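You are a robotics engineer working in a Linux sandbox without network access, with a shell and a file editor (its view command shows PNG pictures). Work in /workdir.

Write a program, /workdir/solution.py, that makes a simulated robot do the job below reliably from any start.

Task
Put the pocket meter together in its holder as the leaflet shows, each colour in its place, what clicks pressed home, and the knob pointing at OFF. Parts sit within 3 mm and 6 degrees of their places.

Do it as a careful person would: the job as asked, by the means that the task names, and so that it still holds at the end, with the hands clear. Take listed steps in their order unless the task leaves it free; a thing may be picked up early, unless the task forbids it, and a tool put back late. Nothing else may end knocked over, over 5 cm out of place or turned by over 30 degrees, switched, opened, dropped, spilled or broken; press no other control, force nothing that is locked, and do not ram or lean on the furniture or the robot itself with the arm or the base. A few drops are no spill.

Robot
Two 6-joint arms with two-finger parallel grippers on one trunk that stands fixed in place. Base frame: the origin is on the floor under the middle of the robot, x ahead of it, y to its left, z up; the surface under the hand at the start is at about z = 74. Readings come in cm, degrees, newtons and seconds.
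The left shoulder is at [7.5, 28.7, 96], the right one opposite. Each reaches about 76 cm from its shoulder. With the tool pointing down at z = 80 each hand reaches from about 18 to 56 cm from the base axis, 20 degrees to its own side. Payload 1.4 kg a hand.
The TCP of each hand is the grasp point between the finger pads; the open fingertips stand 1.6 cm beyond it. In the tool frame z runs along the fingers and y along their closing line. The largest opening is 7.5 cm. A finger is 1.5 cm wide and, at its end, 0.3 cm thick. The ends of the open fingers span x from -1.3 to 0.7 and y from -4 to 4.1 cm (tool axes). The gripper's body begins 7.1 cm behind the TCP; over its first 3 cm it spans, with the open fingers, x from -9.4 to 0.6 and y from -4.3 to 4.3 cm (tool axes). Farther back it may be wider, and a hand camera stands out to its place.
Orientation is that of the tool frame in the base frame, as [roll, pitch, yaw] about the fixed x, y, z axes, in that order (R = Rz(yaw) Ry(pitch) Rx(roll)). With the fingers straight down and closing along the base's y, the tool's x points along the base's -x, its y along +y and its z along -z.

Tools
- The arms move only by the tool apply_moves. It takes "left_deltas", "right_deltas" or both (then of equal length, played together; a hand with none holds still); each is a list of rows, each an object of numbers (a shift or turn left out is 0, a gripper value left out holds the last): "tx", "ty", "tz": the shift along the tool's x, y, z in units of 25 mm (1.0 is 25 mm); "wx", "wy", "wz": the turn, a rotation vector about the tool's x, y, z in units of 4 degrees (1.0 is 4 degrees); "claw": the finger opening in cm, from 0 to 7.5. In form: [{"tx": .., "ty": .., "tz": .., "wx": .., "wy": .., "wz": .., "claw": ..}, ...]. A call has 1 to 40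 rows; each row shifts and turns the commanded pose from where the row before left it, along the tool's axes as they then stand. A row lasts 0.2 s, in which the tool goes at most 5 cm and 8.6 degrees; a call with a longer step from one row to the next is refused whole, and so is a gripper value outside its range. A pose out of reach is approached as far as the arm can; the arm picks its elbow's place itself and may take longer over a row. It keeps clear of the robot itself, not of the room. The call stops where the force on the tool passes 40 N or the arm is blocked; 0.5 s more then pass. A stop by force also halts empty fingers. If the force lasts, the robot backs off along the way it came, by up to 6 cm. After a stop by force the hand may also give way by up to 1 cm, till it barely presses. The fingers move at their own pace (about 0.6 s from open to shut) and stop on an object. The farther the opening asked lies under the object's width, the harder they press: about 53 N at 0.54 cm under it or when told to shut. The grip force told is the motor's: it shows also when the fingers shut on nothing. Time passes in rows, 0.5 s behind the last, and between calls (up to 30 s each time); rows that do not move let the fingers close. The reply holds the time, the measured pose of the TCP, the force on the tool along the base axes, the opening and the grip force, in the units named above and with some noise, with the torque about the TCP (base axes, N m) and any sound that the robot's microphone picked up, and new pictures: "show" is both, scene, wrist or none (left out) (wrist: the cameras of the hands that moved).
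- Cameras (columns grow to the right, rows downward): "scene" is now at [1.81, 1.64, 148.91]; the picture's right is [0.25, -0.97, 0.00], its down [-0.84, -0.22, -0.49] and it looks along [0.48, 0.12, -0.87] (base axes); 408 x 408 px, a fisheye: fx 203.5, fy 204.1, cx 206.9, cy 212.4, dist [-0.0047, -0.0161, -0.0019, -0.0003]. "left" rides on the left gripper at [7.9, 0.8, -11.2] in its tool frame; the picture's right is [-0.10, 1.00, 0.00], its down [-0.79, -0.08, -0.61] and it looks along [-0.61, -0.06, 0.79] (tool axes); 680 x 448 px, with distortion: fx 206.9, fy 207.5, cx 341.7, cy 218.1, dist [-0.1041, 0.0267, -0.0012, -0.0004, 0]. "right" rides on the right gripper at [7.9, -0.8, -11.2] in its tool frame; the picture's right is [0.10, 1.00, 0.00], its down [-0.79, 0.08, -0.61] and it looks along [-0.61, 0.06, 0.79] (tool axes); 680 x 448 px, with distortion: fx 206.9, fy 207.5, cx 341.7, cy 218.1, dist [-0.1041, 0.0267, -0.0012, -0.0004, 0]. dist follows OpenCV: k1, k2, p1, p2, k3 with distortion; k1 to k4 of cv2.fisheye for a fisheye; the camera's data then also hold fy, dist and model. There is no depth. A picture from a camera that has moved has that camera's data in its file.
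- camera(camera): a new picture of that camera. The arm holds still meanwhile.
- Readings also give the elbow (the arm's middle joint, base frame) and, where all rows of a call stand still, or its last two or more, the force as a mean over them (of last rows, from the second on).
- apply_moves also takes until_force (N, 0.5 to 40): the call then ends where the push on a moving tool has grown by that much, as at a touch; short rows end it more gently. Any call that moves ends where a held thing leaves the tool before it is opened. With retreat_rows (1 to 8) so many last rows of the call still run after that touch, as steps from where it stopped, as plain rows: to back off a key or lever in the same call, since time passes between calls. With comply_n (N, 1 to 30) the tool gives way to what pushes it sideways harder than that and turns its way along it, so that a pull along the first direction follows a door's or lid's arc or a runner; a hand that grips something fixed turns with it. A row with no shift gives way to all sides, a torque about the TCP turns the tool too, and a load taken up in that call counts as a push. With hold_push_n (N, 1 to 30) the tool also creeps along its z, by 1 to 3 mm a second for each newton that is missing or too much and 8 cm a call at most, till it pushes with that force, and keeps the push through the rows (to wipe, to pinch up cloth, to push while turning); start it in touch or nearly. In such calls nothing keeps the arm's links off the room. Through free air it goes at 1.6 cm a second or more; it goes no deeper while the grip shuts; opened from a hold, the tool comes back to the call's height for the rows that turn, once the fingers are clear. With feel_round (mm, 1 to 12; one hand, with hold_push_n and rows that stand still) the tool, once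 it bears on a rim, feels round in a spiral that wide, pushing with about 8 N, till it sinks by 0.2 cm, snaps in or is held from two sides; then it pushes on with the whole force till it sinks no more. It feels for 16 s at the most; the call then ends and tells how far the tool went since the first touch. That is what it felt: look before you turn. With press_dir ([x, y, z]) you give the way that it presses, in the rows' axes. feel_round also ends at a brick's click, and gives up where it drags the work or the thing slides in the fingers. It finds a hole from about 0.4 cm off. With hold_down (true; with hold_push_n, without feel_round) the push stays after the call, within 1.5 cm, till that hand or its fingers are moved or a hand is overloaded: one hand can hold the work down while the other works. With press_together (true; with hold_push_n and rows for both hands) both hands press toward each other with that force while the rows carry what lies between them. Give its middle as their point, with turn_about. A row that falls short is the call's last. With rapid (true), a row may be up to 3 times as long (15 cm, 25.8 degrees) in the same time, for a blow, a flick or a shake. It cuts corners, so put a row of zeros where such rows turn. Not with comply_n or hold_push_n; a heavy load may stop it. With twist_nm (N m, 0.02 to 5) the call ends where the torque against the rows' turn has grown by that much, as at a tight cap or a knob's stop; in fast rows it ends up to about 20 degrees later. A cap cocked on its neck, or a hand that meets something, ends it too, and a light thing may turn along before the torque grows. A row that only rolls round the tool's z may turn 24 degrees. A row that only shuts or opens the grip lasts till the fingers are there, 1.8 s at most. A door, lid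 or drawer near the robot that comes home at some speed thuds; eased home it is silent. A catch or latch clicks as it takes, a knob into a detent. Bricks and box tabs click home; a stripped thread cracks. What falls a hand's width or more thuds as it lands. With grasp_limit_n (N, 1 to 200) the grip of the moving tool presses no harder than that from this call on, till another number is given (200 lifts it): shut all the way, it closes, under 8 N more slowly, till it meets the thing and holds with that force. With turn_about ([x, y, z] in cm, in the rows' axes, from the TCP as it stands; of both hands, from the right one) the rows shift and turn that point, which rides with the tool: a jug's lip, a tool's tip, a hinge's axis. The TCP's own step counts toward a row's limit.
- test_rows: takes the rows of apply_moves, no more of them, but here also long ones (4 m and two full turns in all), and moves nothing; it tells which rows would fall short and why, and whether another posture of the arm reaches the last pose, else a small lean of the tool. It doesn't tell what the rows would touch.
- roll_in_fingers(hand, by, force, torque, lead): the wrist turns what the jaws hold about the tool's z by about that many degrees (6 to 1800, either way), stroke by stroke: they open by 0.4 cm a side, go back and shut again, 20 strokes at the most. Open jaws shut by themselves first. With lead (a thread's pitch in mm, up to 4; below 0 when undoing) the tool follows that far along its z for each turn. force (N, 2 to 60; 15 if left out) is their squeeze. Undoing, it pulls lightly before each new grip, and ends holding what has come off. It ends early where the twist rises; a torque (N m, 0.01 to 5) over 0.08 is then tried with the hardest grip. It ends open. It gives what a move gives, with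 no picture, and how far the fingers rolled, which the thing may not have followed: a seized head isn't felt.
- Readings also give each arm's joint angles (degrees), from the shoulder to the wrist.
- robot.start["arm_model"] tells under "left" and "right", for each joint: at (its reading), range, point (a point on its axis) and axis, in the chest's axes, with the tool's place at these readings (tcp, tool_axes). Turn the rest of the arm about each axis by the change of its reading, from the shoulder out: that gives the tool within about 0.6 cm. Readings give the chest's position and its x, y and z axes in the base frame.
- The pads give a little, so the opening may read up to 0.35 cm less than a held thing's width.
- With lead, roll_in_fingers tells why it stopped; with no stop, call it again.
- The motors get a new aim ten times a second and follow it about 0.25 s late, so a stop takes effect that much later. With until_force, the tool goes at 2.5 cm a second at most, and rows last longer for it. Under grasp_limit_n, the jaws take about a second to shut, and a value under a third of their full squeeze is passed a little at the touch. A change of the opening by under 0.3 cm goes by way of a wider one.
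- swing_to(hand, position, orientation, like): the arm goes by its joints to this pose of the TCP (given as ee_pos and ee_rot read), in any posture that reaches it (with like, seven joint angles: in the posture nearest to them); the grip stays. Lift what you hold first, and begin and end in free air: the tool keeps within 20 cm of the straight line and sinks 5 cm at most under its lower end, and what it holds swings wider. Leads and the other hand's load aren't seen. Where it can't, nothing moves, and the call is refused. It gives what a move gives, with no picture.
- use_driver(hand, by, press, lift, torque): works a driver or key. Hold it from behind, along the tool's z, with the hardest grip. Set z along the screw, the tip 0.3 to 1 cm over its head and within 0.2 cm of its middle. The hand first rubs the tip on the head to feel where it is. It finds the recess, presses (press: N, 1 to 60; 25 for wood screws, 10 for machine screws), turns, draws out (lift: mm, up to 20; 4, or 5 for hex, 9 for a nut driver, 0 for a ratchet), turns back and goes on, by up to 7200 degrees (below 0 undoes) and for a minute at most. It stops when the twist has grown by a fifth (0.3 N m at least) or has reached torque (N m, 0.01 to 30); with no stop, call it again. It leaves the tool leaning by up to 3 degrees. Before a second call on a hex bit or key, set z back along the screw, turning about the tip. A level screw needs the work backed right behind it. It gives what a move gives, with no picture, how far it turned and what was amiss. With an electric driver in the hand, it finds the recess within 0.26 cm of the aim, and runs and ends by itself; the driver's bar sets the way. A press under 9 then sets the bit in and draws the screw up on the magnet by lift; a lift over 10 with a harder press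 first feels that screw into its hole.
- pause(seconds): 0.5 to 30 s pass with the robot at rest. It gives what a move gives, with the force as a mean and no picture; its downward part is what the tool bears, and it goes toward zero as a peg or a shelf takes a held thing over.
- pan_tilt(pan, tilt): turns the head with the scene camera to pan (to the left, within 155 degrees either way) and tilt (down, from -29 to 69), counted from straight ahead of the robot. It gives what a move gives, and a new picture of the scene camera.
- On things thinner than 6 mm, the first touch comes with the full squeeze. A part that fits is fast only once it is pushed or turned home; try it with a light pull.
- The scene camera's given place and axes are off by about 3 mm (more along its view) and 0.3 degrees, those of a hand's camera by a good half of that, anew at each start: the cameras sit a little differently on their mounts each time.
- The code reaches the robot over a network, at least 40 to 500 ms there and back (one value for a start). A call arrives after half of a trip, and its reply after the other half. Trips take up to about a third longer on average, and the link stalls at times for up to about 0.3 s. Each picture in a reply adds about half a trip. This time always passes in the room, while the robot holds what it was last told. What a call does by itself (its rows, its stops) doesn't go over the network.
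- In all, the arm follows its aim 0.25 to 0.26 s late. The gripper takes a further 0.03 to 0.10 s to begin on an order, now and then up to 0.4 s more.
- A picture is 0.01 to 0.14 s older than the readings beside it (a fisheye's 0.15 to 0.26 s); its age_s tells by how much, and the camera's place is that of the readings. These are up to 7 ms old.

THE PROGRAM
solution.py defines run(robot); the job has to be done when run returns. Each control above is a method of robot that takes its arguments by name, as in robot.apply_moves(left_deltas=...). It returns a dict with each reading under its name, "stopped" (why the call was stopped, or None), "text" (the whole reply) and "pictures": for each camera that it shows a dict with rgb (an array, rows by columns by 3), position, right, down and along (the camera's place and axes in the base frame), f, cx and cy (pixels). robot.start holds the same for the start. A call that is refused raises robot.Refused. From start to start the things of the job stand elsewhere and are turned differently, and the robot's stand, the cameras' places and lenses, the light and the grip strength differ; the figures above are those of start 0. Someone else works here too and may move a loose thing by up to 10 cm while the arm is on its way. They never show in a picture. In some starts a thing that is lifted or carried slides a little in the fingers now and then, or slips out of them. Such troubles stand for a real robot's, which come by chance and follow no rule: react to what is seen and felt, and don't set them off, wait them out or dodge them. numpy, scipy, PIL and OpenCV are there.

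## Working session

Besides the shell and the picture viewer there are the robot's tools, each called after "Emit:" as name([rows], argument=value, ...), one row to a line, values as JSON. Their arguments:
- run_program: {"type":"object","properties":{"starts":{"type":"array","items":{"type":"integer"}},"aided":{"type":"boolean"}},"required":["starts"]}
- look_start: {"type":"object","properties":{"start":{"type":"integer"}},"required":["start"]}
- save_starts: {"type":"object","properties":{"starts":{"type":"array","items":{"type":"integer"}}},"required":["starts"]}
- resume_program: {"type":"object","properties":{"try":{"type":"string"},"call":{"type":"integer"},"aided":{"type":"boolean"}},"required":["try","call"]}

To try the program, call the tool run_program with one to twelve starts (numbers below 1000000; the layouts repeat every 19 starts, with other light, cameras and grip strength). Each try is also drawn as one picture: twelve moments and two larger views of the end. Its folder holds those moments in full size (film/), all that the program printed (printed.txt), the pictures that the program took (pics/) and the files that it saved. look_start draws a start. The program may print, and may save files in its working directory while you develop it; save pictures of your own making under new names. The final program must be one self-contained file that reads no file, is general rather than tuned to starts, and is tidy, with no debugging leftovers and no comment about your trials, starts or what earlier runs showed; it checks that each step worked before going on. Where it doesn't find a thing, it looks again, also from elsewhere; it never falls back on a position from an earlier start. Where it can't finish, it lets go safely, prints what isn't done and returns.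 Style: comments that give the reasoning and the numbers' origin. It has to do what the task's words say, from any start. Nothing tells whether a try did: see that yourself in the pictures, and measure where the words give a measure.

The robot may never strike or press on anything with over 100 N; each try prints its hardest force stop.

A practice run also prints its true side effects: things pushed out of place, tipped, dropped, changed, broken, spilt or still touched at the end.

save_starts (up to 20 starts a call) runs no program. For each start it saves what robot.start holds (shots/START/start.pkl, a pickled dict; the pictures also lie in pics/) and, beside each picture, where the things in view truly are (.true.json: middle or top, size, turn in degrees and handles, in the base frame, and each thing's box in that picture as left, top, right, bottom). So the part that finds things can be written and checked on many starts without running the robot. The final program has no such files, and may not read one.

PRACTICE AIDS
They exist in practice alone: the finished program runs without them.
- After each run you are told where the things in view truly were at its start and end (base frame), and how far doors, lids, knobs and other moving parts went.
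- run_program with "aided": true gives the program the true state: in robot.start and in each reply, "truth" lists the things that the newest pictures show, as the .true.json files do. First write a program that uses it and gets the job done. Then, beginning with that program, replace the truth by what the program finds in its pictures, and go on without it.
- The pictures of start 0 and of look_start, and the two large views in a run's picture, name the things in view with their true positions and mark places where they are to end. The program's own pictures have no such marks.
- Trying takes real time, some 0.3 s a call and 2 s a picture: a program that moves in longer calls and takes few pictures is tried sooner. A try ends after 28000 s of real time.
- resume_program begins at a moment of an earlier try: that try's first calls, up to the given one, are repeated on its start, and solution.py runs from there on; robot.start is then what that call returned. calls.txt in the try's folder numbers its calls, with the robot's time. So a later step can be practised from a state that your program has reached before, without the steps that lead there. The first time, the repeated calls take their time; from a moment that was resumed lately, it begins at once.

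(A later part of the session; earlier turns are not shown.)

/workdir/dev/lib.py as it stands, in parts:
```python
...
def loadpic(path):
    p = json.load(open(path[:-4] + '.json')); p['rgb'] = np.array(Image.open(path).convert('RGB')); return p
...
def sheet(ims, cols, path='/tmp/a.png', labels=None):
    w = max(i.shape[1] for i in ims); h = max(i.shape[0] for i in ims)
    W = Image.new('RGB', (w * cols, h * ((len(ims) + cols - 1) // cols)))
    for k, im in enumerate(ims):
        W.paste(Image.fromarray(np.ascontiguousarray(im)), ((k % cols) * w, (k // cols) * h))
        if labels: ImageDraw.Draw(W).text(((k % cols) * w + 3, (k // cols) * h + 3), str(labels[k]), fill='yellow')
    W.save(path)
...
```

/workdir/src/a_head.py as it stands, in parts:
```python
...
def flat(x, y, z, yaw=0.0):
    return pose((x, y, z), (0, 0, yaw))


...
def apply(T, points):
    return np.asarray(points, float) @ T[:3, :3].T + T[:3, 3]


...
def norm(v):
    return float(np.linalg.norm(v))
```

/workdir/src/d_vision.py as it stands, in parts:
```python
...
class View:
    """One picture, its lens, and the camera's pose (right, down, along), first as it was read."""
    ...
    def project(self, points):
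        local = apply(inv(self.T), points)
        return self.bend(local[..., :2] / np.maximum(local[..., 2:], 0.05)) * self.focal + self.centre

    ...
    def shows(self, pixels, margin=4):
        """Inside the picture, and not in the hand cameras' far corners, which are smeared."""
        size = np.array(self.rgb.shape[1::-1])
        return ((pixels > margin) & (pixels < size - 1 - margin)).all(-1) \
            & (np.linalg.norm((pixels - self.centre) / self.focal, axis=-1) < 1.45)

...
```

```bash
cd /workdir; cat src/a_head.py src/b_solids.py src/c_models.py src/d_vision.py
```

```text
import cv2
import numpy as np
from scipy.ndimage import gaussian_filter1d
from scipy.spatial import ConvexHull
from scipy.spatial.transform import Rotation


# ---------------------------------------------------------------- poses (4 x 4; cm and degrees)

def pose(xyz=(0, 0, 0), turn=(0, 0, 0)):
    """A pose from a shift and a rotation vector."""
    T = np.eye(4)
    T[:3, :3] = cv2.Rodrigues(np.radians(np.asarray(turn, float)))[0]
    T[:3, 3] = xyz
    return T


def flat(x, y, z, yaw=0.0):
    return pose((x, y, z), (0, 0, yaw))


def inv(T):
    out = np.eye(4)
    out[:3, :3] = T[:3, :3].T
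    out[:3, 3] = -T[:3, :3].T @ T[:3, 3]
    return out


def apply(T, points):
    return np.asarray(points, float) @ T[:3, :3].T + T[:3, 3]


def rotvec(R):
    return np.degrees(Rotation.from_matrix(R[:3, :3]).as_rotvec())


def gap(T, ref):
    """How T lies from ref: shift and rotation vector, both along the common frame's axes."""
    return np.r_[T[:3, 3] - ref[:3, 3], rotvec(T[:3, :3] @ ref[:3, :3].T)]


def nudge(T, step):
    """The inverse of gap: T shifted, and turned about its own origin."""
    out = pose(T[:3, 3] + step[:3], step[3:])
    out[:3, :3] = out[:3, :3] @ T[:3, :3]
    return out


def yaw_of(T):
    return np.degrees(np.arctan2(T[1, 0] - T[0, 1], T[0, 0] + T[1, 1]))


def tilt_of(T):
    return np.degrees(np.arccos(np.clip(T[2, 2], -1, 1)))


def wrap(angle, period=360.0):
    return (angle + period / 2) % period - period / 2


def norm(v):
    return float(np.linalg.norm(v))


# ---------------------------------------------------------------- shapes made of convex solids

class Solid:
    """The convex hull of some points, with a colour. A solid that is not `traced` only hides and
    backs other things; its own edges are not used for measuring."""

    def __init__(self, points, colour, traced=True):
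        self.points = np.asarray(points, float)
        self.colour = np.asarray(colour, float)
        hull = ConvexHull(self.points)
        self.planes = hull.equations[np.unique(hull.equations.round(5) + 0.0, axis=0, return_index=True)[1]]
        self.middle = (self.points.min(0) + self.points.max(0)) / 2
        self.radius = np.linalg.norm(self.points - self.middle, axis=1).max()
        normals = hull.equations[:, :3]
        self.edges = [np.r_[self.points[face[k - 1]], self.points[face[k - 2]], normals[i], normals[j]]
                      for i, face in enumerate(hull.simplices) for k, j in enumerate(hull.neighbors[i])
                      if traced and j > i and normals[i] @ normals[j] < 0.9995]


def box(x0, x1, y0, y1, z0, z1, colour, traced=True):
    return Solid([(x, y, z) for x in (x0, x1) for y in (y0, y1) for z in (z0, z1)], colour, traced)


def slab(x, y, long, wide, z0, z1, colour, traced=True):
    return box(x - long / 2, x + long / 2, y - wide / 2, y + wide / 2, z0, z1, colour, traced)


def round_(x, y, profile, colour, traced=True, frame=np.eye(4)):
    """A solid of revolution about z from (diameter, height) pairs; 24 sides are round to 0.4 %."""
    a = np.radians(np.arange(0, 360, 15))
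    rings = [np.c_[x + 0.503 * d * np.cos(a), y + 0.503 * d * np.sin(a), np.full(24, z)] for d, z in profile]
    return Solid(apply(frame, np.vstack(rings)), colour, traced)


def disc(x, y, diameter, z0, z1, colour, traced=True, frame=np.eye(4)):
    return round_(x, y, [(diameter, z0), (diameter, z1)], colour, traced, frame)


class Shape:
    def __init__(self, solids):
        self.solids = solids
        self.edges = np.array([e for s in solids for e in s.edges]).reshape(-1, 4, 3)
        self.owner = np.array([i for i, s in enumerate(solids) for _ in s.edges], int)
        self.points = np.vstack([s.points for s in solids])
        self.middles = np.array([s.middle for s in solids])
        self.radii = np.array([s.radius for s in solids])


def cast(bodies, eye, rays):
    """Follows unit rays from the eye into (shape, pose) bodies: distance, colour and body hit."""
    depth = np.full(len(rays), np.inf)
    colour = np.full((len(rays), 3), np.nan)
    which = np.full(len(rays), -1)
    for index, (shape, T) in enumerate(bodies):
        origin, local = apply(inv(T), eye), rays @ T[:3, :3]
        towards = shape.middles - origin
        reach = (towards ** 2).sum(1) - shape.radii ** 2
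        near = towards @ local.T > np.where(reach > 0, np.sqrt(np.abs(reach)), -np.inf)[:, None]
        for solid, mask in zip(shape.solids, near):
            ids = np.flatnonzero(mask)
            if not len(ids):
                continue
            slope = solid.planes[:, :3] @ local[ids].T + 1e-12
            t = -(solid.planes[:, :3] @ origin + solid.planes[:, 3])[:, None] / slope
            entries = np.where(slope < 0, t, -np.inf)
            entry = entries.max(0)
            hit = (entry > 0) & (entry < np.where(slope > 0, t, np.inf).min(0)) & (entry < depth[ids])
            ids = ids[hit]
            up = solid.planes[entries[:, hit].argmax(0), :3] @ T[2, :3]
            # The light comes from above: upright faces show at about 0.6 of a level one's value.
            colour[ids] = solid.colour * (0.6 + 0.4 * np.maximum(up, -0.3))[:, None]
            depth[ids], which[ids] = entry[hit], index
    return depth, colour, which


# ---------------------------------------------------------------- the things
TABLE = 74.0
BLUE, PURPLE, GREY, DARK, STEEL = (85, 120, 145), (85, 60, 135), (150, 158, 152), (55, 56, 58), (175, 178, 180)
CREAM, GREEN = (215, 212, 185), (40, 120, 45)
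SH = {}
SH['table'] = Shape([box(-60, 60, -22, 70, -3, 0, BLUE, False)])
SH['back'] = Shape([slab(0, 0, 16.4, 6.0, 0.5, 3.0, PURPLE), slab(0, 0, 18, 9.6, 0, 0.5, STEEL, False)])
SH['mat'] = Shape([slab(0, 0, 23, 18.4, 0, 0.8, GREY)])
SH['tray'] = Shape([slab(0, 0, 20, 15.2, 0, 0.8, DARK)])
SH['front'] = Shape([slab(0, 0, 16.4, 6.0, 0, 1.8, CREAM)])
SH['board'] = Shape([slab(0, 0, 15.3, 4.9, 0, 0.16, GREEN)])


# ---------------------------------------------------------------- pictures

# Brightness and two colour differences; these weigh more, as shade and glare change them less.
CHANNELS = np.array([[0.33, 0.34, 0.33], [0.8, -0.8, 0.0], [-0.4, -0.4, 0.8]], np.float32)
ACROSS = np.arange(-3.75, 4, 0.5)       # where, in pixels, an edge's expected profile is sampled


class View:
    """One picture, its lens, and the camera's pose (right, down, along), first as it was read."""

    def __init__(self, picture):
        self.rgb = np.asarray(picture['rgb'], np.float32)
        self.image = self.rgb @ CHANNELS.T
        self.focal = np.array([picture['f'], picture.get('fy', picture['f'])])
        self.centre = np.array([picture['cx'], picture['cy']])
        self.dist = np.asarray(picture['dist'], float)
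        self.fisheye = picture['model'] == 'fisheye'
        self.T = np.eye(4)
        self.T[:3, :3] = Rotation.from_matrix(np.c_[picture['right'], picture['down'], picture['along']]).as_matrix()
        self.T[:3, 3] = picture['position']
        self.read = self.T.copy()

    def bend(self, n):
        x, y = n[..., 0], n[..., 1]
        r2 = x * x + y * y
        if self.fisheye:
            angle = np.arctan(np.sqrt(r2) + 1e-9)
            return n * (angle * np.polyval([*self.dist[::-1], 1], angle ** 2) / (np.sqrt(r2) + 1e-9))[..., None]
        k1, k2, p1, p2, k3 = self.dist
        scale = 1 + r2 * (k1 + r2 * (k2 + r2 * k3))
        return np.stack([x * scale + 2 * p1 * x * y + p2 * (r2 + 2 * x * x),
                         y * scale + 2 * p2 * x * y + p1 * (r2 + 2 * y * y)], -1)

    def project(self, points):
        local = apply(inv(self.T), points)
        return self.bend(local[..., :2] / np.maximum(local[..., 2:], 0.05)) * self.focal + self.centre

    def rays(self, pixels):
        K = np.array([[self.focal[0], 0, self.centre[0]], [0, self.focal[1], self.centre[1]], [0, 0, 1]])
        pixels = np.asarray(pixels, float).reshape(-1, 1, 2)
        if self.fisheye:
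            n = cv2.fisheye.undistortPoints(pixels, K, self.dist)
        else:
            n = cv2.undistortPointsIter(pixels, K, self.dist, None, None, (cv2.TERM_CRITERIA_COUNT, 15, 0))
        rays = np.c_[n.reshape(-1, 2), np.ones(len(n))] @ self.T[:3, :3].T
        return rays / np.linalg.norm(rays, axis=1)[:, None]

    def on_level(self, pixels, z):
        rays = self.rays(pixels)
        return self.T[:3, 3] + rays * ((z - self.T[2, 3]) / rays[:, 2])[:, None]

    def shows(self, pixels, margin=4):
        """Inside the picture, and not in the hand cameras' far corners, which are smeared."""
        size = np.array(self.rgb.shape[1::-1])
        return ((pixels > margin) & (pixels < size - 1 - margin)).all(-1) \
            & (np.linalg.norm((pixels - self.centre) / self.focal, axis=-1) < 1.45)

    def sample(self, image, pixels):
        """Values at a two-dimensional array of pixels."""
        return cv2.remap(image, pixels.astype(np.float32), None, cv2.INTER_LINEAR, borderMode=cv2.BORDER_REPLICATE)


class Trace:
    """Points on those edges of bodies[index] that a view should show, each with the change of
    colour that is expected across it."""

    def __init__(self, view, bodies, index, spacing=3.0):
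        shape, T = bodies[index]
        eye = view.T[:3, 3]
        a, b, n1, n2 = shape.edges.transpose(1, 0, 2)
        to_eye = apply(inv(T), eye) - a
        front1, front2 = (to_eye * n1).sum(1) > 0, (to_eye * n2).sum(1) > 0
        outline_or_crease = (front1 != front2) | (front1 & ((n1 * n2).sum(1) < 0.8))
        length = np.linalg.norm(b - a, axis=1) * view.focal[0] / np.linalg.norm(to_eye, axis=1)
        ends = np.cumsum(length * outline_or_crease)
        marks = np.arange(spacing / 2, ends[-1], spacing)
        edge = np.searchsorted(ends, marks)
        points = b[edge] + (a - b)[edge] * ((ends[edge] - marks) / length[edge])[:, None]
        world = apply(T, points)
        pixels = view.project(world)
        along = view.project(apply(T, points + 1e-3 * (b - a)[edge])) - pixels
        normal = np.c_[-along[:, 1], along[:, 0]] / (np.linalg.norm(along, axis=1)[:, None] + 1e-12)
        distance = np.linalg.norm(world - eye, axis=1)
        keep = np.flatnonzero(view.shows(pixels))
        keep = keep[cast(bodies, eye, (world[keep] - eye) / distance[keep, None])[0] > distance[keep] - 0.03]
        self.profile = np.zeros((0, len(ACROSS) - 1, 3))
        if len(keep):
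            spots = pixels[keep, None] + normal[keep, None] * ACROSS[:, None]
            colours = cast(bodies, eye, view.rays(spots))[1].reshape(len(keep), -1, 3)
            self.profile = np.nan_to_num(np.diff(colours @ CHANNELS.T, axis=1))
        clear = np.linalg.norm(self.profile[:, len(ACROSS) // 2 - 1], axis=1) > 12
        keep, self.profile = keep[clear], self.profile[clear]
        self.view, self.index = view, index
        self.points, self.normal, self.solid = points[keep], normal[keep], shape.owner[edge[keep]]
        self.pixels = pixels[keep]

    def respond(self, T, reach):
        """Slides each expected profile across its edge, in half pixels to +-reach. Gives the shifts
        and how strongly the picture answers (1: just as expected)."""
        shifts = np.arange(-2 * reach, 2 * reach + 1) / 2
        self.pixels = self.view.project(apply(T, self.points))
        if not len(self.points):
            return shifts, np.zeros((0, len(shifts)))
        steps = np.arange(ACROSS[0] - reach, ACROSS[-1] + reach + 0.1, 0.5)
        seen = self.view.sample(self.view.image, self.pixels[:, None] + self.normal[:, None] * steps[:, None])
        taps = self.profile * np.exp(-0.5 * ((ACROSS[1:] - 0.25) / 2.0) ** 2)[:, None]

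        def slide(change):
            windows = np.lib.stride_tricks.sliding_window_view(change, taps.shape[1], axis=1)
            return gaussian_filter1d(np.einsum('nsck,nkc->ns', windows, taps), 1.0, axis=1, mode='nearest')

        # The same done to the expected profile, blurred as the lens does (about 0.8 px), gives the
        # answer's proper height, and how far neighbouring edges pull its peak aside.
        ideal = slide(gaussian_filter1d(np.pad(self.profile, ((0, 0), (4, 4), (0, 0))), 1.6, axis=1))
        self.strength = np.sqrt(np.maximum(ideal[:, 4], 1e-6))
        self.pull = 0.5 * peak_between(ideal[:, 3], ideal[:, 4], ideal[:, 5])
        return shifts, slide(np.diff(seen, axis=1)) / self.strength[:, None] ** 2

    def measure(self, T, reach):
        """Finds each edge within reach: sets where it lies along its normal, and its weight."""
        shifts, answer = self.respond(T, reach)
        self.found = self.weight = self.answer = np.zeros(len(answer))
        if not len(answer):
            return
        inner = answer[:, 1:-1]
        peaks = (inner > answer[:, :-2]) & (inner >= answer[:, 2:])
        merit = np.where(peaks, np.minimum(inner, 1.0 + 0.1 * inner) * np.exp(-(shifts[1:-1] / reach) ** 2), 0)
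        best, rows = merit.argmax(1) + 1, np.arange(len(answer))
        shift = shifts[best] + 0.5 * peak_between(*(answer[rows, best + k] for k in (-1, 0, 1))) - self.pull
        self.found = (self.pixels * self.normal).sum(1) + shift
        self.answer = np.where(merit.max(1) > 0, answer[rows, best], 0)
        # Edges of under about 30 grey levels (strength 13) count for less; so do weak answers.
        self.weight = np.clip(self.answer * self.strength / 13, 0, 1) ** 2 * np.clip(self.answer * 3 - 0.45, 0, 1)

    def misses(self, T):
        return self.found - (self.view.project(apply(T, self.points)) * self.normal).sum(1)

    def slopes(self, T, about):
        """Pixels along each normal for a shift (cm) of the body and a turn (degrees) about a point."""
        world = apply(T, self.points)
        pixels = self.view.project(world)
        shift = np.stack([((self.view.project(world + 1e-3 * e) - pixels) * self.normal).sum(1) / 1e-3
                          for e in np.eye(3)], 1)
        return np.c_[shift, np.radians(np.cross(world - about, shift))]

    def score(self, T):
        """The share of the expected edges that the picture shows within about half a pixel."""
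        self.measure(T, 2)
        if len(self.points) < 6:
            return 0.0
        weight = np.minimum(self.strength / 20, 1)
        good = np.clip(self.answer * 2, 0, 1) * np.exp(-0.5 * (self.misses(T) / 0.7) ** 2)
        return float(good @ weight / weight.sum())


def peak_between(left, middle, right):
    """The top of a parabola through three values, in steps from the middle one."""
    return np.clip(0.5 * (right - left) / np.maximum(2 * middle - left - right, 1e-9), -1.5, 1.5)


def solve(traces, poses, get, put, prior, sigma, reaches, camera=False):
    """Robust least squares for one pose, of a body or (camera) of a view, from traced edges.
    get and put read and write that pose; it is held to prior by sigma (cm, degrees, or a matrix of
    information). Gives the information matrix that the edges alone hold."""
    stiff = np.diag(1 / np.square(sigma)) if np.ndim(sigma) == 1 else sigma
    information = np.zeros((6, 6))
    for reach in reaches:
        for trace in traces:
            trace.measure(poses(trace), reach)
        J = np.vstack([t.slopes(poses(t), get()[:3, 3]) for t in traces]) * (-1 if camera else 1)
        miss = np.concatenate([t.misses(poses(t)) for t in traces])
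        weight = np.concatenate([t.weight for t in traces])
        off, step = gap(get(), prior), np.zeros(6)
        for width in np.geomspace(reach, max(0.4, reach / 6), 6):
            # Neighbouring points err together, so each counts as if it were good to 0.6 px only.
            w = weight / (1 + ((miss - J @ step) / width) ** 2) ** 2 / 0.6 ** 2
            information = J.T @ (J * w[:, None])
            step = np.linalg.solve(information + stiff, J.T @ (w * miss) - stiff @ off)
        put(nudge(get(), step))
    return information


def fit_view(view, bodies, indices, sigma, rounds=((8, 5), (3, 2, 2)), spacing=4.0, prior=None):
    """Corrects the camera's pose by bodies whose places are known. Gives the edges' score."""
    prior = view.T.copy() if prior is None else prior
    for reaches in rounds:
        traces = [Trace(view, bodies, i, spacing) for i in indices]
        view.information = solve(traces, lambda t: bodies[t.index][1], lambda: view.T,
                                 lambda T: setattr(view, 'T', T), prior, sigma, reaches, camera=True)
    counts = [len(t.points) for t in traces]
    return np.dot([t.score(bodies[t.index][1]) for t in traces], counts) / max(sum(counts), 1)
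```

View /workdir/start0/pics/000_scene.png

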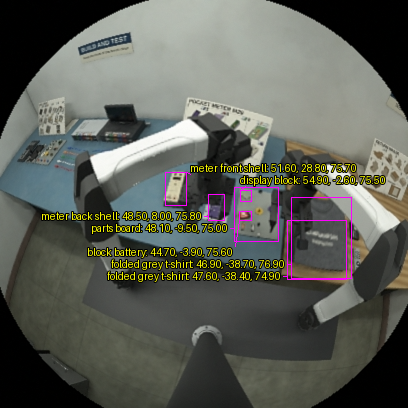

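```bash
cd /workdir; cat dev/show.py; ls runs/004_start3/pics | head -100 | tr '\n' ' '; cat dev/e4.py; cat shots/3/pics/000_scene.true.json | head -c 2500
```

```text
import sys
from PIL import Image
# usage: show.py out scale cols [crop=l,t,r,b] [flip] files...
a=sys.argv[1:]
out=a[0]; sc=float(a[1]); cols=int(a[2]); a=a[3:]
crop=None; flip=False
if a[0].startswith('crop='): crop=tuple(map(int,a[0][5:].split(','))); a=a[1:]
if a[0]=='flip': flip=True; a=a[1:]
ims=[]
for f in a:
    im=Image.open(f).convert('RGB')
    if crop: im=im.crop(crop)
    if flip: im=im.rotate(180)
    ims.append(im.resize((int(im.width*sc),int(im.height*sc)),Image.BICUBIC))
w=max(i.width for i in ims); h=max(i.height for i in ims)
W=Image.new('RGB',(w*cols,h*((len(ims)+cols-1)//cols)))
for k,im in enumerate(ims): W.paste(im,((k%cols)*w,(k//cols)*h))
W.save(out)
000_left.json 000_left.png 000_right.json 000_right.png 000_scene.json 000_scene.png 003_left.json 003_left.png 005_left.json 005_left.png 006_left.json 006_left.png 007_left.json 007_left.png 009_left.json 009_left.png 010_left.json 010_left.png 012_left.json 012_left.png 013_left.json 013_left.png 014_left.json 014_left.png 016_left.json 016_left.png 017_left.json 017_left.png 019_left.json 019_left.png 020_left.json 020_left.png 021_left.json 021_left.png 024_left.json 024_left.png 026_left.json 026_left.png 027_left.json 027_left.png 028_left.json 028_left.png 030_left.json 030_left.png 031_left.json 031_left.png 033_left.json 033_left.png 034_left.json 034_left.png 035_left.json 035_left.png 037_left.json 037_left.png 038_left.json 038_left.png 040_left.json 040_left.png 041_left.json 041_left.png 044_left.json 044_left.png 045_left.json 045_left.png 046_left.json 046_left.png 048_left.json 048_left.png 053_right.json 053_right.png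 054_right.json 054_right.png 055_right.json 055_right.png 057_right.json 057_right.png 058_right.json 058_right.png 060_right.json 060_right.png 061_right.json 061_right.png 062_right.json 062_right.png 064_right.json 064_right.png 065_right.json 065_right.png 067_right.json 067_right.png 068_right.json 068_right.png 070_right.json 070_right.png 071_right.json 071_right.png 072_right.json 072_right.png 074_right.json 074_right.png def run(robot):
    L, R = Arm(robot, 'left'), Arm(robot, 'right')
    R.go([25, -40, 98], DOWN)
    L.go([42, 13, 90], hand(0, 10))
    L.go([42, 13, 83], hand(0, 10), show='wrist', still=2)
    q0 = ik('left', L.p, L.R)
    seq = list(np.arange(0.25, 3.1, 0.25)) + list(np.arange(2.75, -3.1, -0.25)) + [-2, -1, 0, 0.5, 0.6, 0.7, 0.8, 0.9, 1.0, 1.1, 1.2, 1.2, 1.2, 1.5, 2, 3]
    sc = np.array([0.4, 1, -1, 1, 0.8, 0.8])
    for i, a in enumerate(seq):
        p, Rm = fk('left', q0 + a * sc)
        L.go(p, Rm, tag='sweep', **(dict(show='wrist') if i % 3 == 2 else {}))
        print(round(a, 2), (ik('left', *L.pose()) - q0).round(2), (L.q() - q0).round(1), L.r['left_contact_force'], L.r['left_wrist_torque'])
    # finger shapes against the bright wall / table
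    L.go([42, 20, 92], hand(0, 10))
    for c in (7.5, 6, 5, 4, 3, 2, 1, 0.5, 0):
        L.go(L.p, L.R, claw=c, still=3, show='wrist', tag='claw'); L.report(f'claw {c}')
    # look at the left fingers from the right camera
    L.go([42, 8, 90], hand(0, 0), claw=3)
    R.go([35, -15, 92], hand(60, 40))
    for p, yaw, lean in [([40, -2, 91], 75, 50), ([36, -1, 90], 60, 60), ([46, 0, 90], 95, 60)]:
        R.go(p, hand(yaw, lean), show='wrist', still=2, tag='fingers'); R.report()
    R.go([35, -15, 92], hand(60, 40))
    r = robot.apply_moves(left_deltas=[dict(tx=-1.9)] * 8); print(r['text'])
    save_log()
{"time_s": 0.0, "things": [{"name": "meter board", "centre": [41.2, 27.0, 77.1], "size": [4.9, 15.3, 2.6], "yaw": -104.0, "tilt": 0, "foot_top_z": [75.8, 78.4], "box": [125, 170, 147, 205]}, {"name": "display block", "centre": [51.7, -11.2, 75.5], "size": [4.4, 2.4, 1.4], "yaw": 10.0, "tilt": 0, "foot_top_z": [74.8, 76.2]}, {"name": "switch rotor", "centre": [51.0, -6.8, 75.5], "size": [3.2, 3.0, 1.4], "yaw": 7.0, "tilt": 0, "foot_top_z": [74.8, 76.2]}, {"name": "block battery", "centre": [43.1, -0.4, 75.6], "size": [4.9, 2.6, 1.7], "yaw": 59.0, "tilt": 0, "foot_top_z": [74.8, 76.5], "box": [195, 174, 208, 185]}, {"name": "white fuse", "centre": [33.9, -1.8, 75.9], "size": [0.6, 3.2, 0.6], "yaw": -88.0, "tilt": 0, "foot_top_z": [75.6, 76.2]}, {"name": "orange fuse", "centre": [33.8, 2.2, 75.9], "size": [0.6, 3.2, 0.6], "yaw": -88.0, "tilt": 0, "foot_top_z": [75.6, 76.2]}, {"name": "white button", "centre": [33.6, -10.4, 75.5], "size": [1.1, 1.1, 1.4], "yaw": -88.0, "tilt": 0, "foot_top_z": [74.8, 76.2]}, {"name": "black button", "centre": [33.5, -6.2, 75.5], "size": [1.1, 1.1, 1.4], "yaw": -88.0, "tilt": 0, "foot_top_z": [74.8, 76.2]}, {"name": "meter front shell", "centre":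 [43.3, 35.4, 75.7], "size": [6.0, 16.4, 1.8], "yaw": -104.0, "tilt": 0, "foot_top_z": [74.8, 76.6], "box": [106, 167, 131, 204]}, {"name": "range knob", "centre": [44.4, -9.0, 76.0], "size": [2.8, 2.8, 2.2], "yaw": -88.0, "tilt": 0, "foot_top_z": [74.9, 77.1]}, {"name": "black socket collar", "centre": [36.8, -10.5, 75.3], "size": [1.6, 1.5, 1.0], "yaw": -164.0, "tilt": 0, "foot_top_z": [74.8, 75.8]}, {"name": "red socket collar", "centre": [51.9, 3.5, 75.3], "size": [1.6, 1.5, 1.0], "yaw": 53.0, "tilt": 0, "foot_top_z": [74.8, 75.8]}, {"name": "parts board", "centre": [42.2, -3.5, 75.0], "size": [18.4, 23.0, 2.0], "yaw": -88.0, "tilt": 0, "foot_top_z": [74.0, 75.9], "box": [186, 159, 236, 211]}, {"name": "meter back shell", "centre": [38.5, 13.0, 75.8], "size": [6.0, 16.4, 2.6], "yaw": -90.0, "tilt": 0, "foot_top_z": [74.5, 77.1], "box": [160, 172, 177, 211]}, {"name": "folded grey t-shirt", "centre": [36.9, -33.7, 76.9], "size": [28.6, 37.2, 2.0], "yaw": -89.0, "tilt": 0, "foot_top_z": [75.6, 78.1], "box": [251, 154, 317, 235]}, {"name": "folded grey t-shirt", "centre": [37.6, -33.4, 74.9], "size": [28.6, 37.2, 2.0], "yaw": -91.0, "tilt": 0, "foot_top_z": [73.6, 76.2], "box": [246, 168, 261, 235]}]}
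```

```bash
cd /workdir; P=runs/004_start3/pics; python dev/show.py /tmp/a.png 1 2 flip $P/005_left.png $P/009_left.png $P/013_left.png $P/020_left.png $P/027_left.png $P/034_left.png; python dev/show.py /tmp/b.png 1 2 flip $P/054_right.png $P/058_right.png $P/062_right.png $P/065_right.png $P/068_right.png $P/072_right.png
```

```text
(no output)
```

View /tmp/a.png

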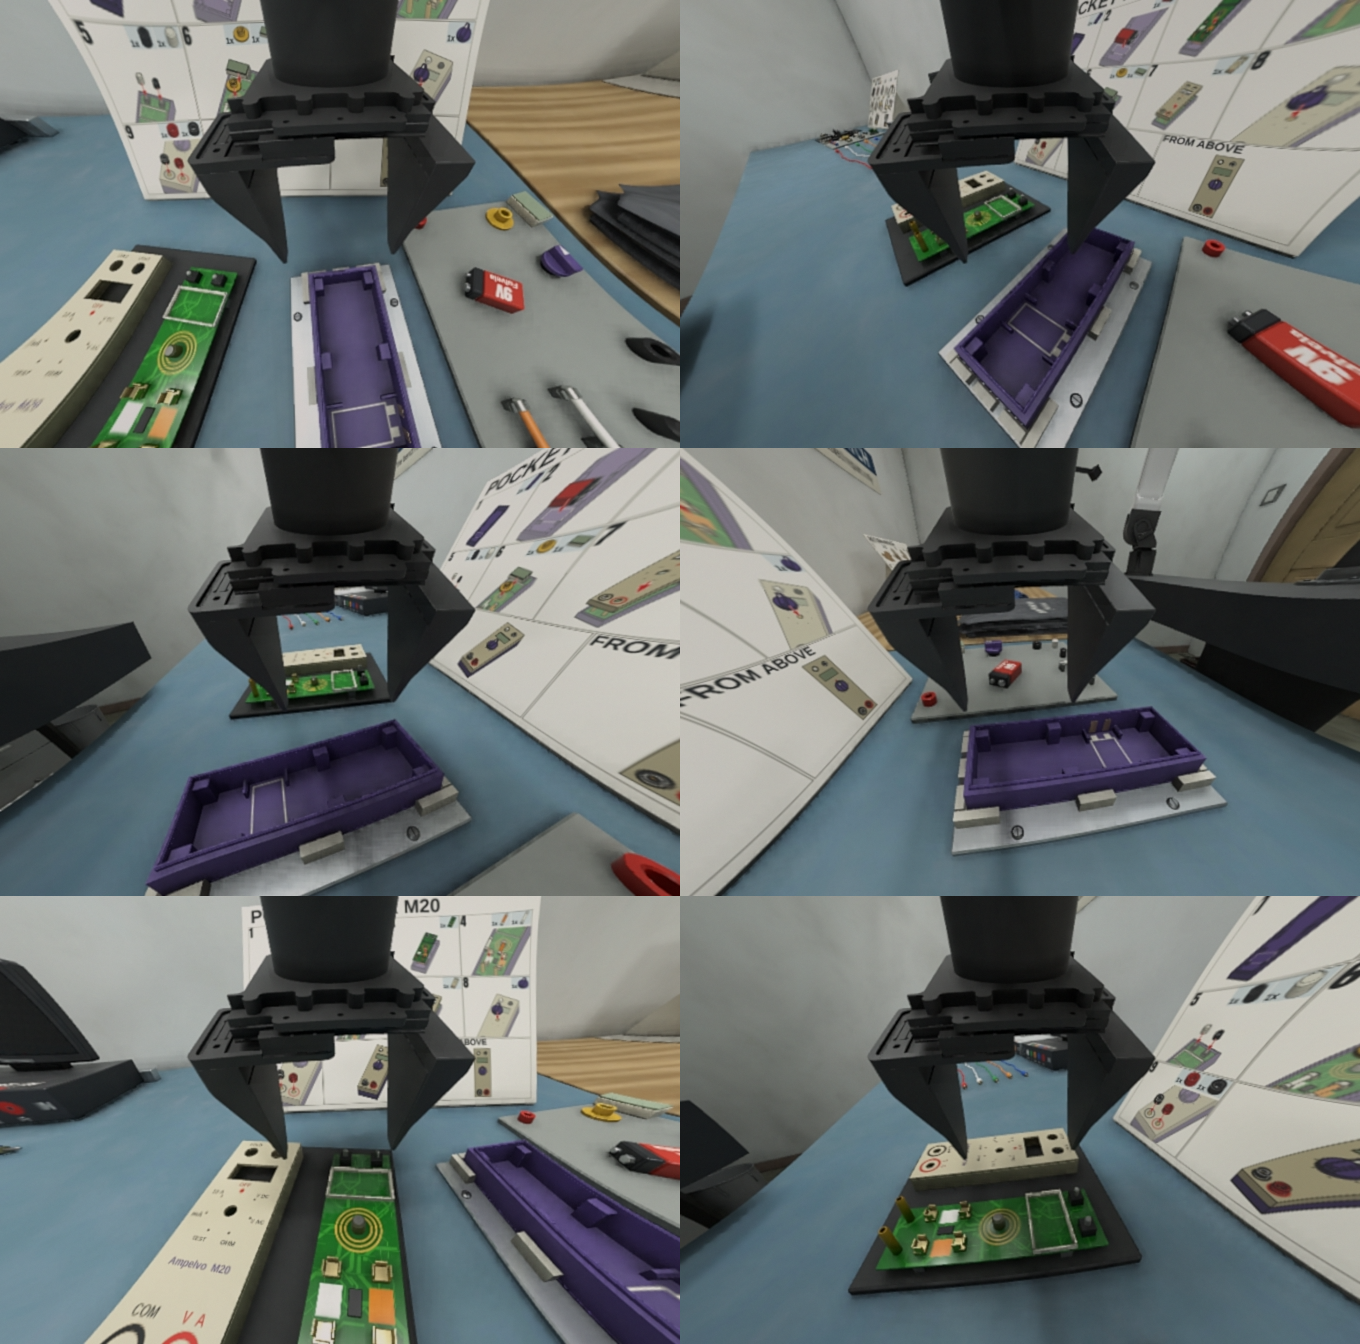

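View /tmp/b.png

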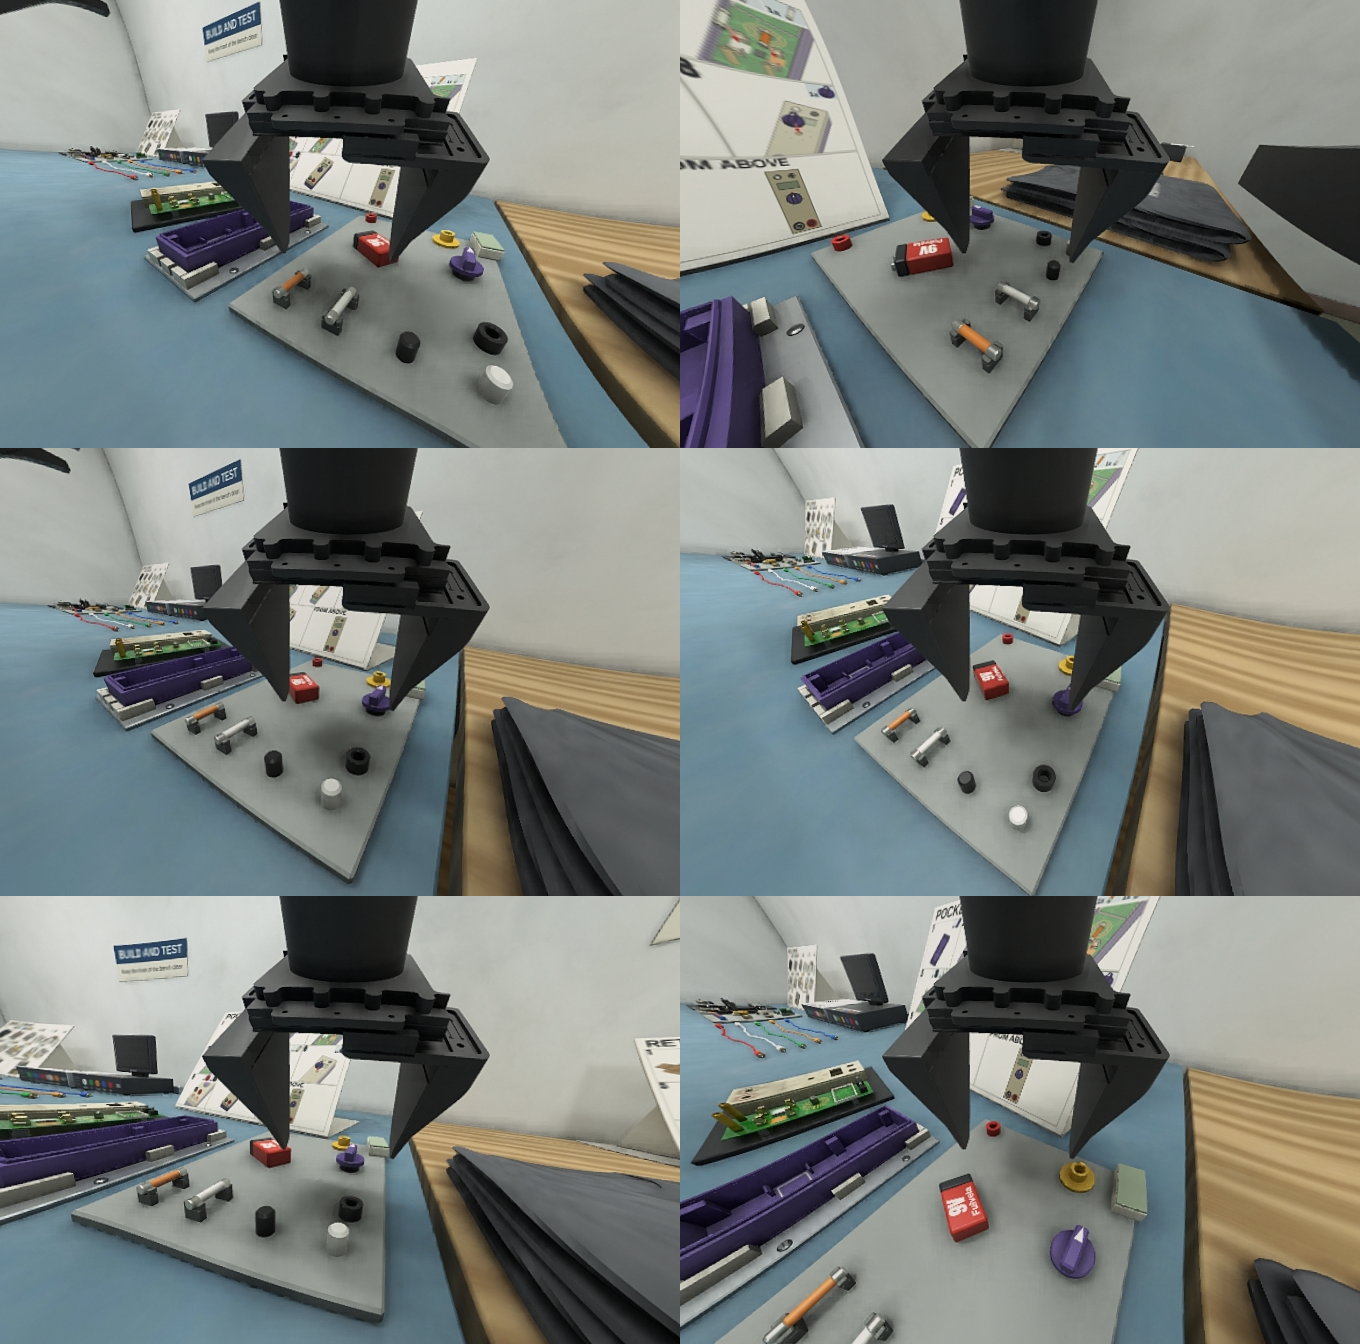

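```bash
cd /workdir; cat > /tmp/z.py <<'E'
exec(open('/workdir/dev/lib.py').read())
poses=pickle.load(open('/workdir/dev/poses004.pkl','rb'))
def zoom(path, P, half=2.6, size=260):
    v=View(loadpic(path)); v.T=poses[path] if path in poses else v.T
    # virtual pinhole looking at P, up = world z
    e=v.T[:3,3]; z=np.array(P)-e; d=norm(z); z/=d; x=np.cross(z,[0,0,1.]); x/=norm(x); y=np.cross(z,x)
    g=np.linspace(-half,half,size); X,Y=np.meshgrid(g,g)
    W=np.array(P)+X[...,None]*x+Y[...,None]*y
    px=v.project(W)
    return cv2.remap(v.rgb,px.astype(np.float32),None,cv2.INTER_CUBIC).clip(0,255).astype(np.uint8), d, v.shows(v.project(np.array(P)))
if __name__=='__main__':
    parts=dict(disp=(51.7,-11.2,75.5),rotor=(51,-6.8,75.4),batt=(43.1,-.4,75.6),fuse=(33.8,2.2,75.6),knob=(44.4,-9,76),btn=(33.6,-10.4,75.5))
    ims=[];lab=[]
    for n,P in parts.items():
        c=[]
        for p in poses:
            if 'right' not in p: continue
            im,d,ok=zoom(p,P,dict(disp=3,batt=3.2,btn=1.3).get(n,2.3))
            v=View(loadpic(p)); v.T=poses[p]; px=v.project(np.array(P))
            if ok and (px[1]<190 or abs(px[0]-340)<45 and px[1]<260): c.append((d,p,im))
        c.sort(key=lambda t:t[0])
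        for d,p,im in (c[:6]+[c[0]]*6)[:6]: ims.append(im); lab.append(f'{p[-13:-10]} {d:.1f}')
    sheet(ims,6,labels=lab)
E
python /tmp/z.py; python -c "
import pickle; print(list(pickle.load(open('/workdir/dev/poses004.pkl','rb')))[:2])"
```

```text
['/workdir/runs/004_start3/pics/003_left.png', '/workdir/runs/004_start3/pics/005_left.png']
```

View /tmp/a.png

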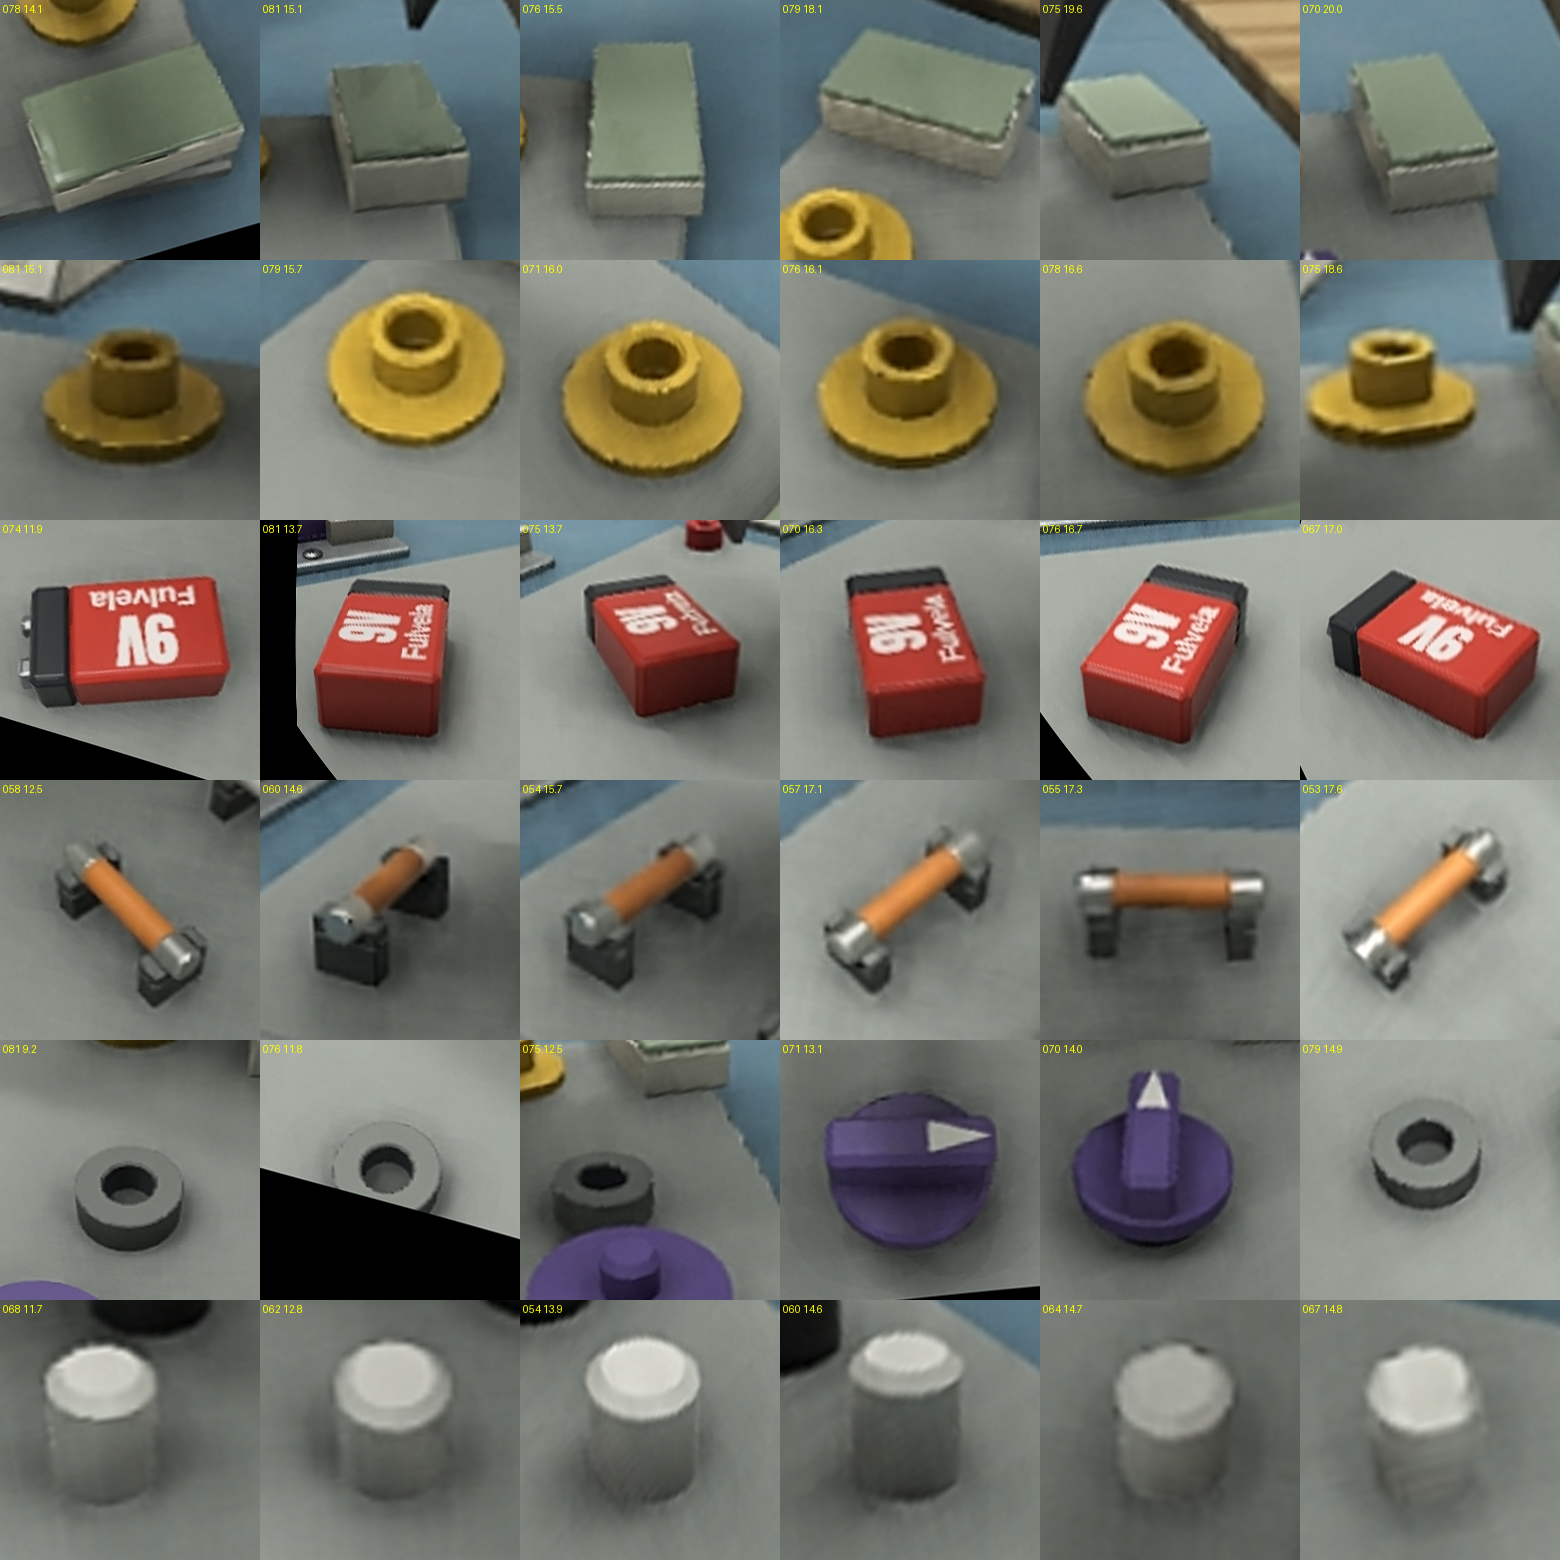

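```bash
cd /workdir; cat > /tmp/z2.py <<'E'
exec(open('/tmp/z.py').read().split("if __name__")[0])
B=flat(41.2,27,75.96,-14); S=flat(38.5,13,74)
parts=dict(sw=(apply(B,(6.2,0,.4)),3,'pcb'),clip=(apply(B,(-3.5,0,.4)),3,'pcb'),post=(apply(B,(.6,0,.4)),2.5,'pcb'),bat=(apply(S,(-3.1,0,1.5)),3.5,'sh'),far=(apply(S,(7,0,2)),4,'sh'))
ims=[];lab=[]
for n,(P,half,k) in parts.items():
    c=[]
    for p in poses:
        i=int(p.split('/')[-1][:3])
        if not (24<=i<=48 if k=='pcb' else i<=21): continue
        im,d,ok=zoom(p,P,half,310)
        v=View(loadpic(p)); v.T=poses[p]; px=v.project(np.array(P))
        if ok and (px[1]<185 and px[1]>25 or abs(px[0]-340)<45 and px[1]<260): c.append((d,p,im))
    c.sort(key=lambda t:t[0])
    for d,p,im in (c[:5]+[c[0]]*5)[:5]: ims.append(im); lab.append(f'{p[-12:-9]} {d:.1f}')
sheet(ims,5,labels=lab)
E
python /tmp/z2.py
```

```text
(no output)
```

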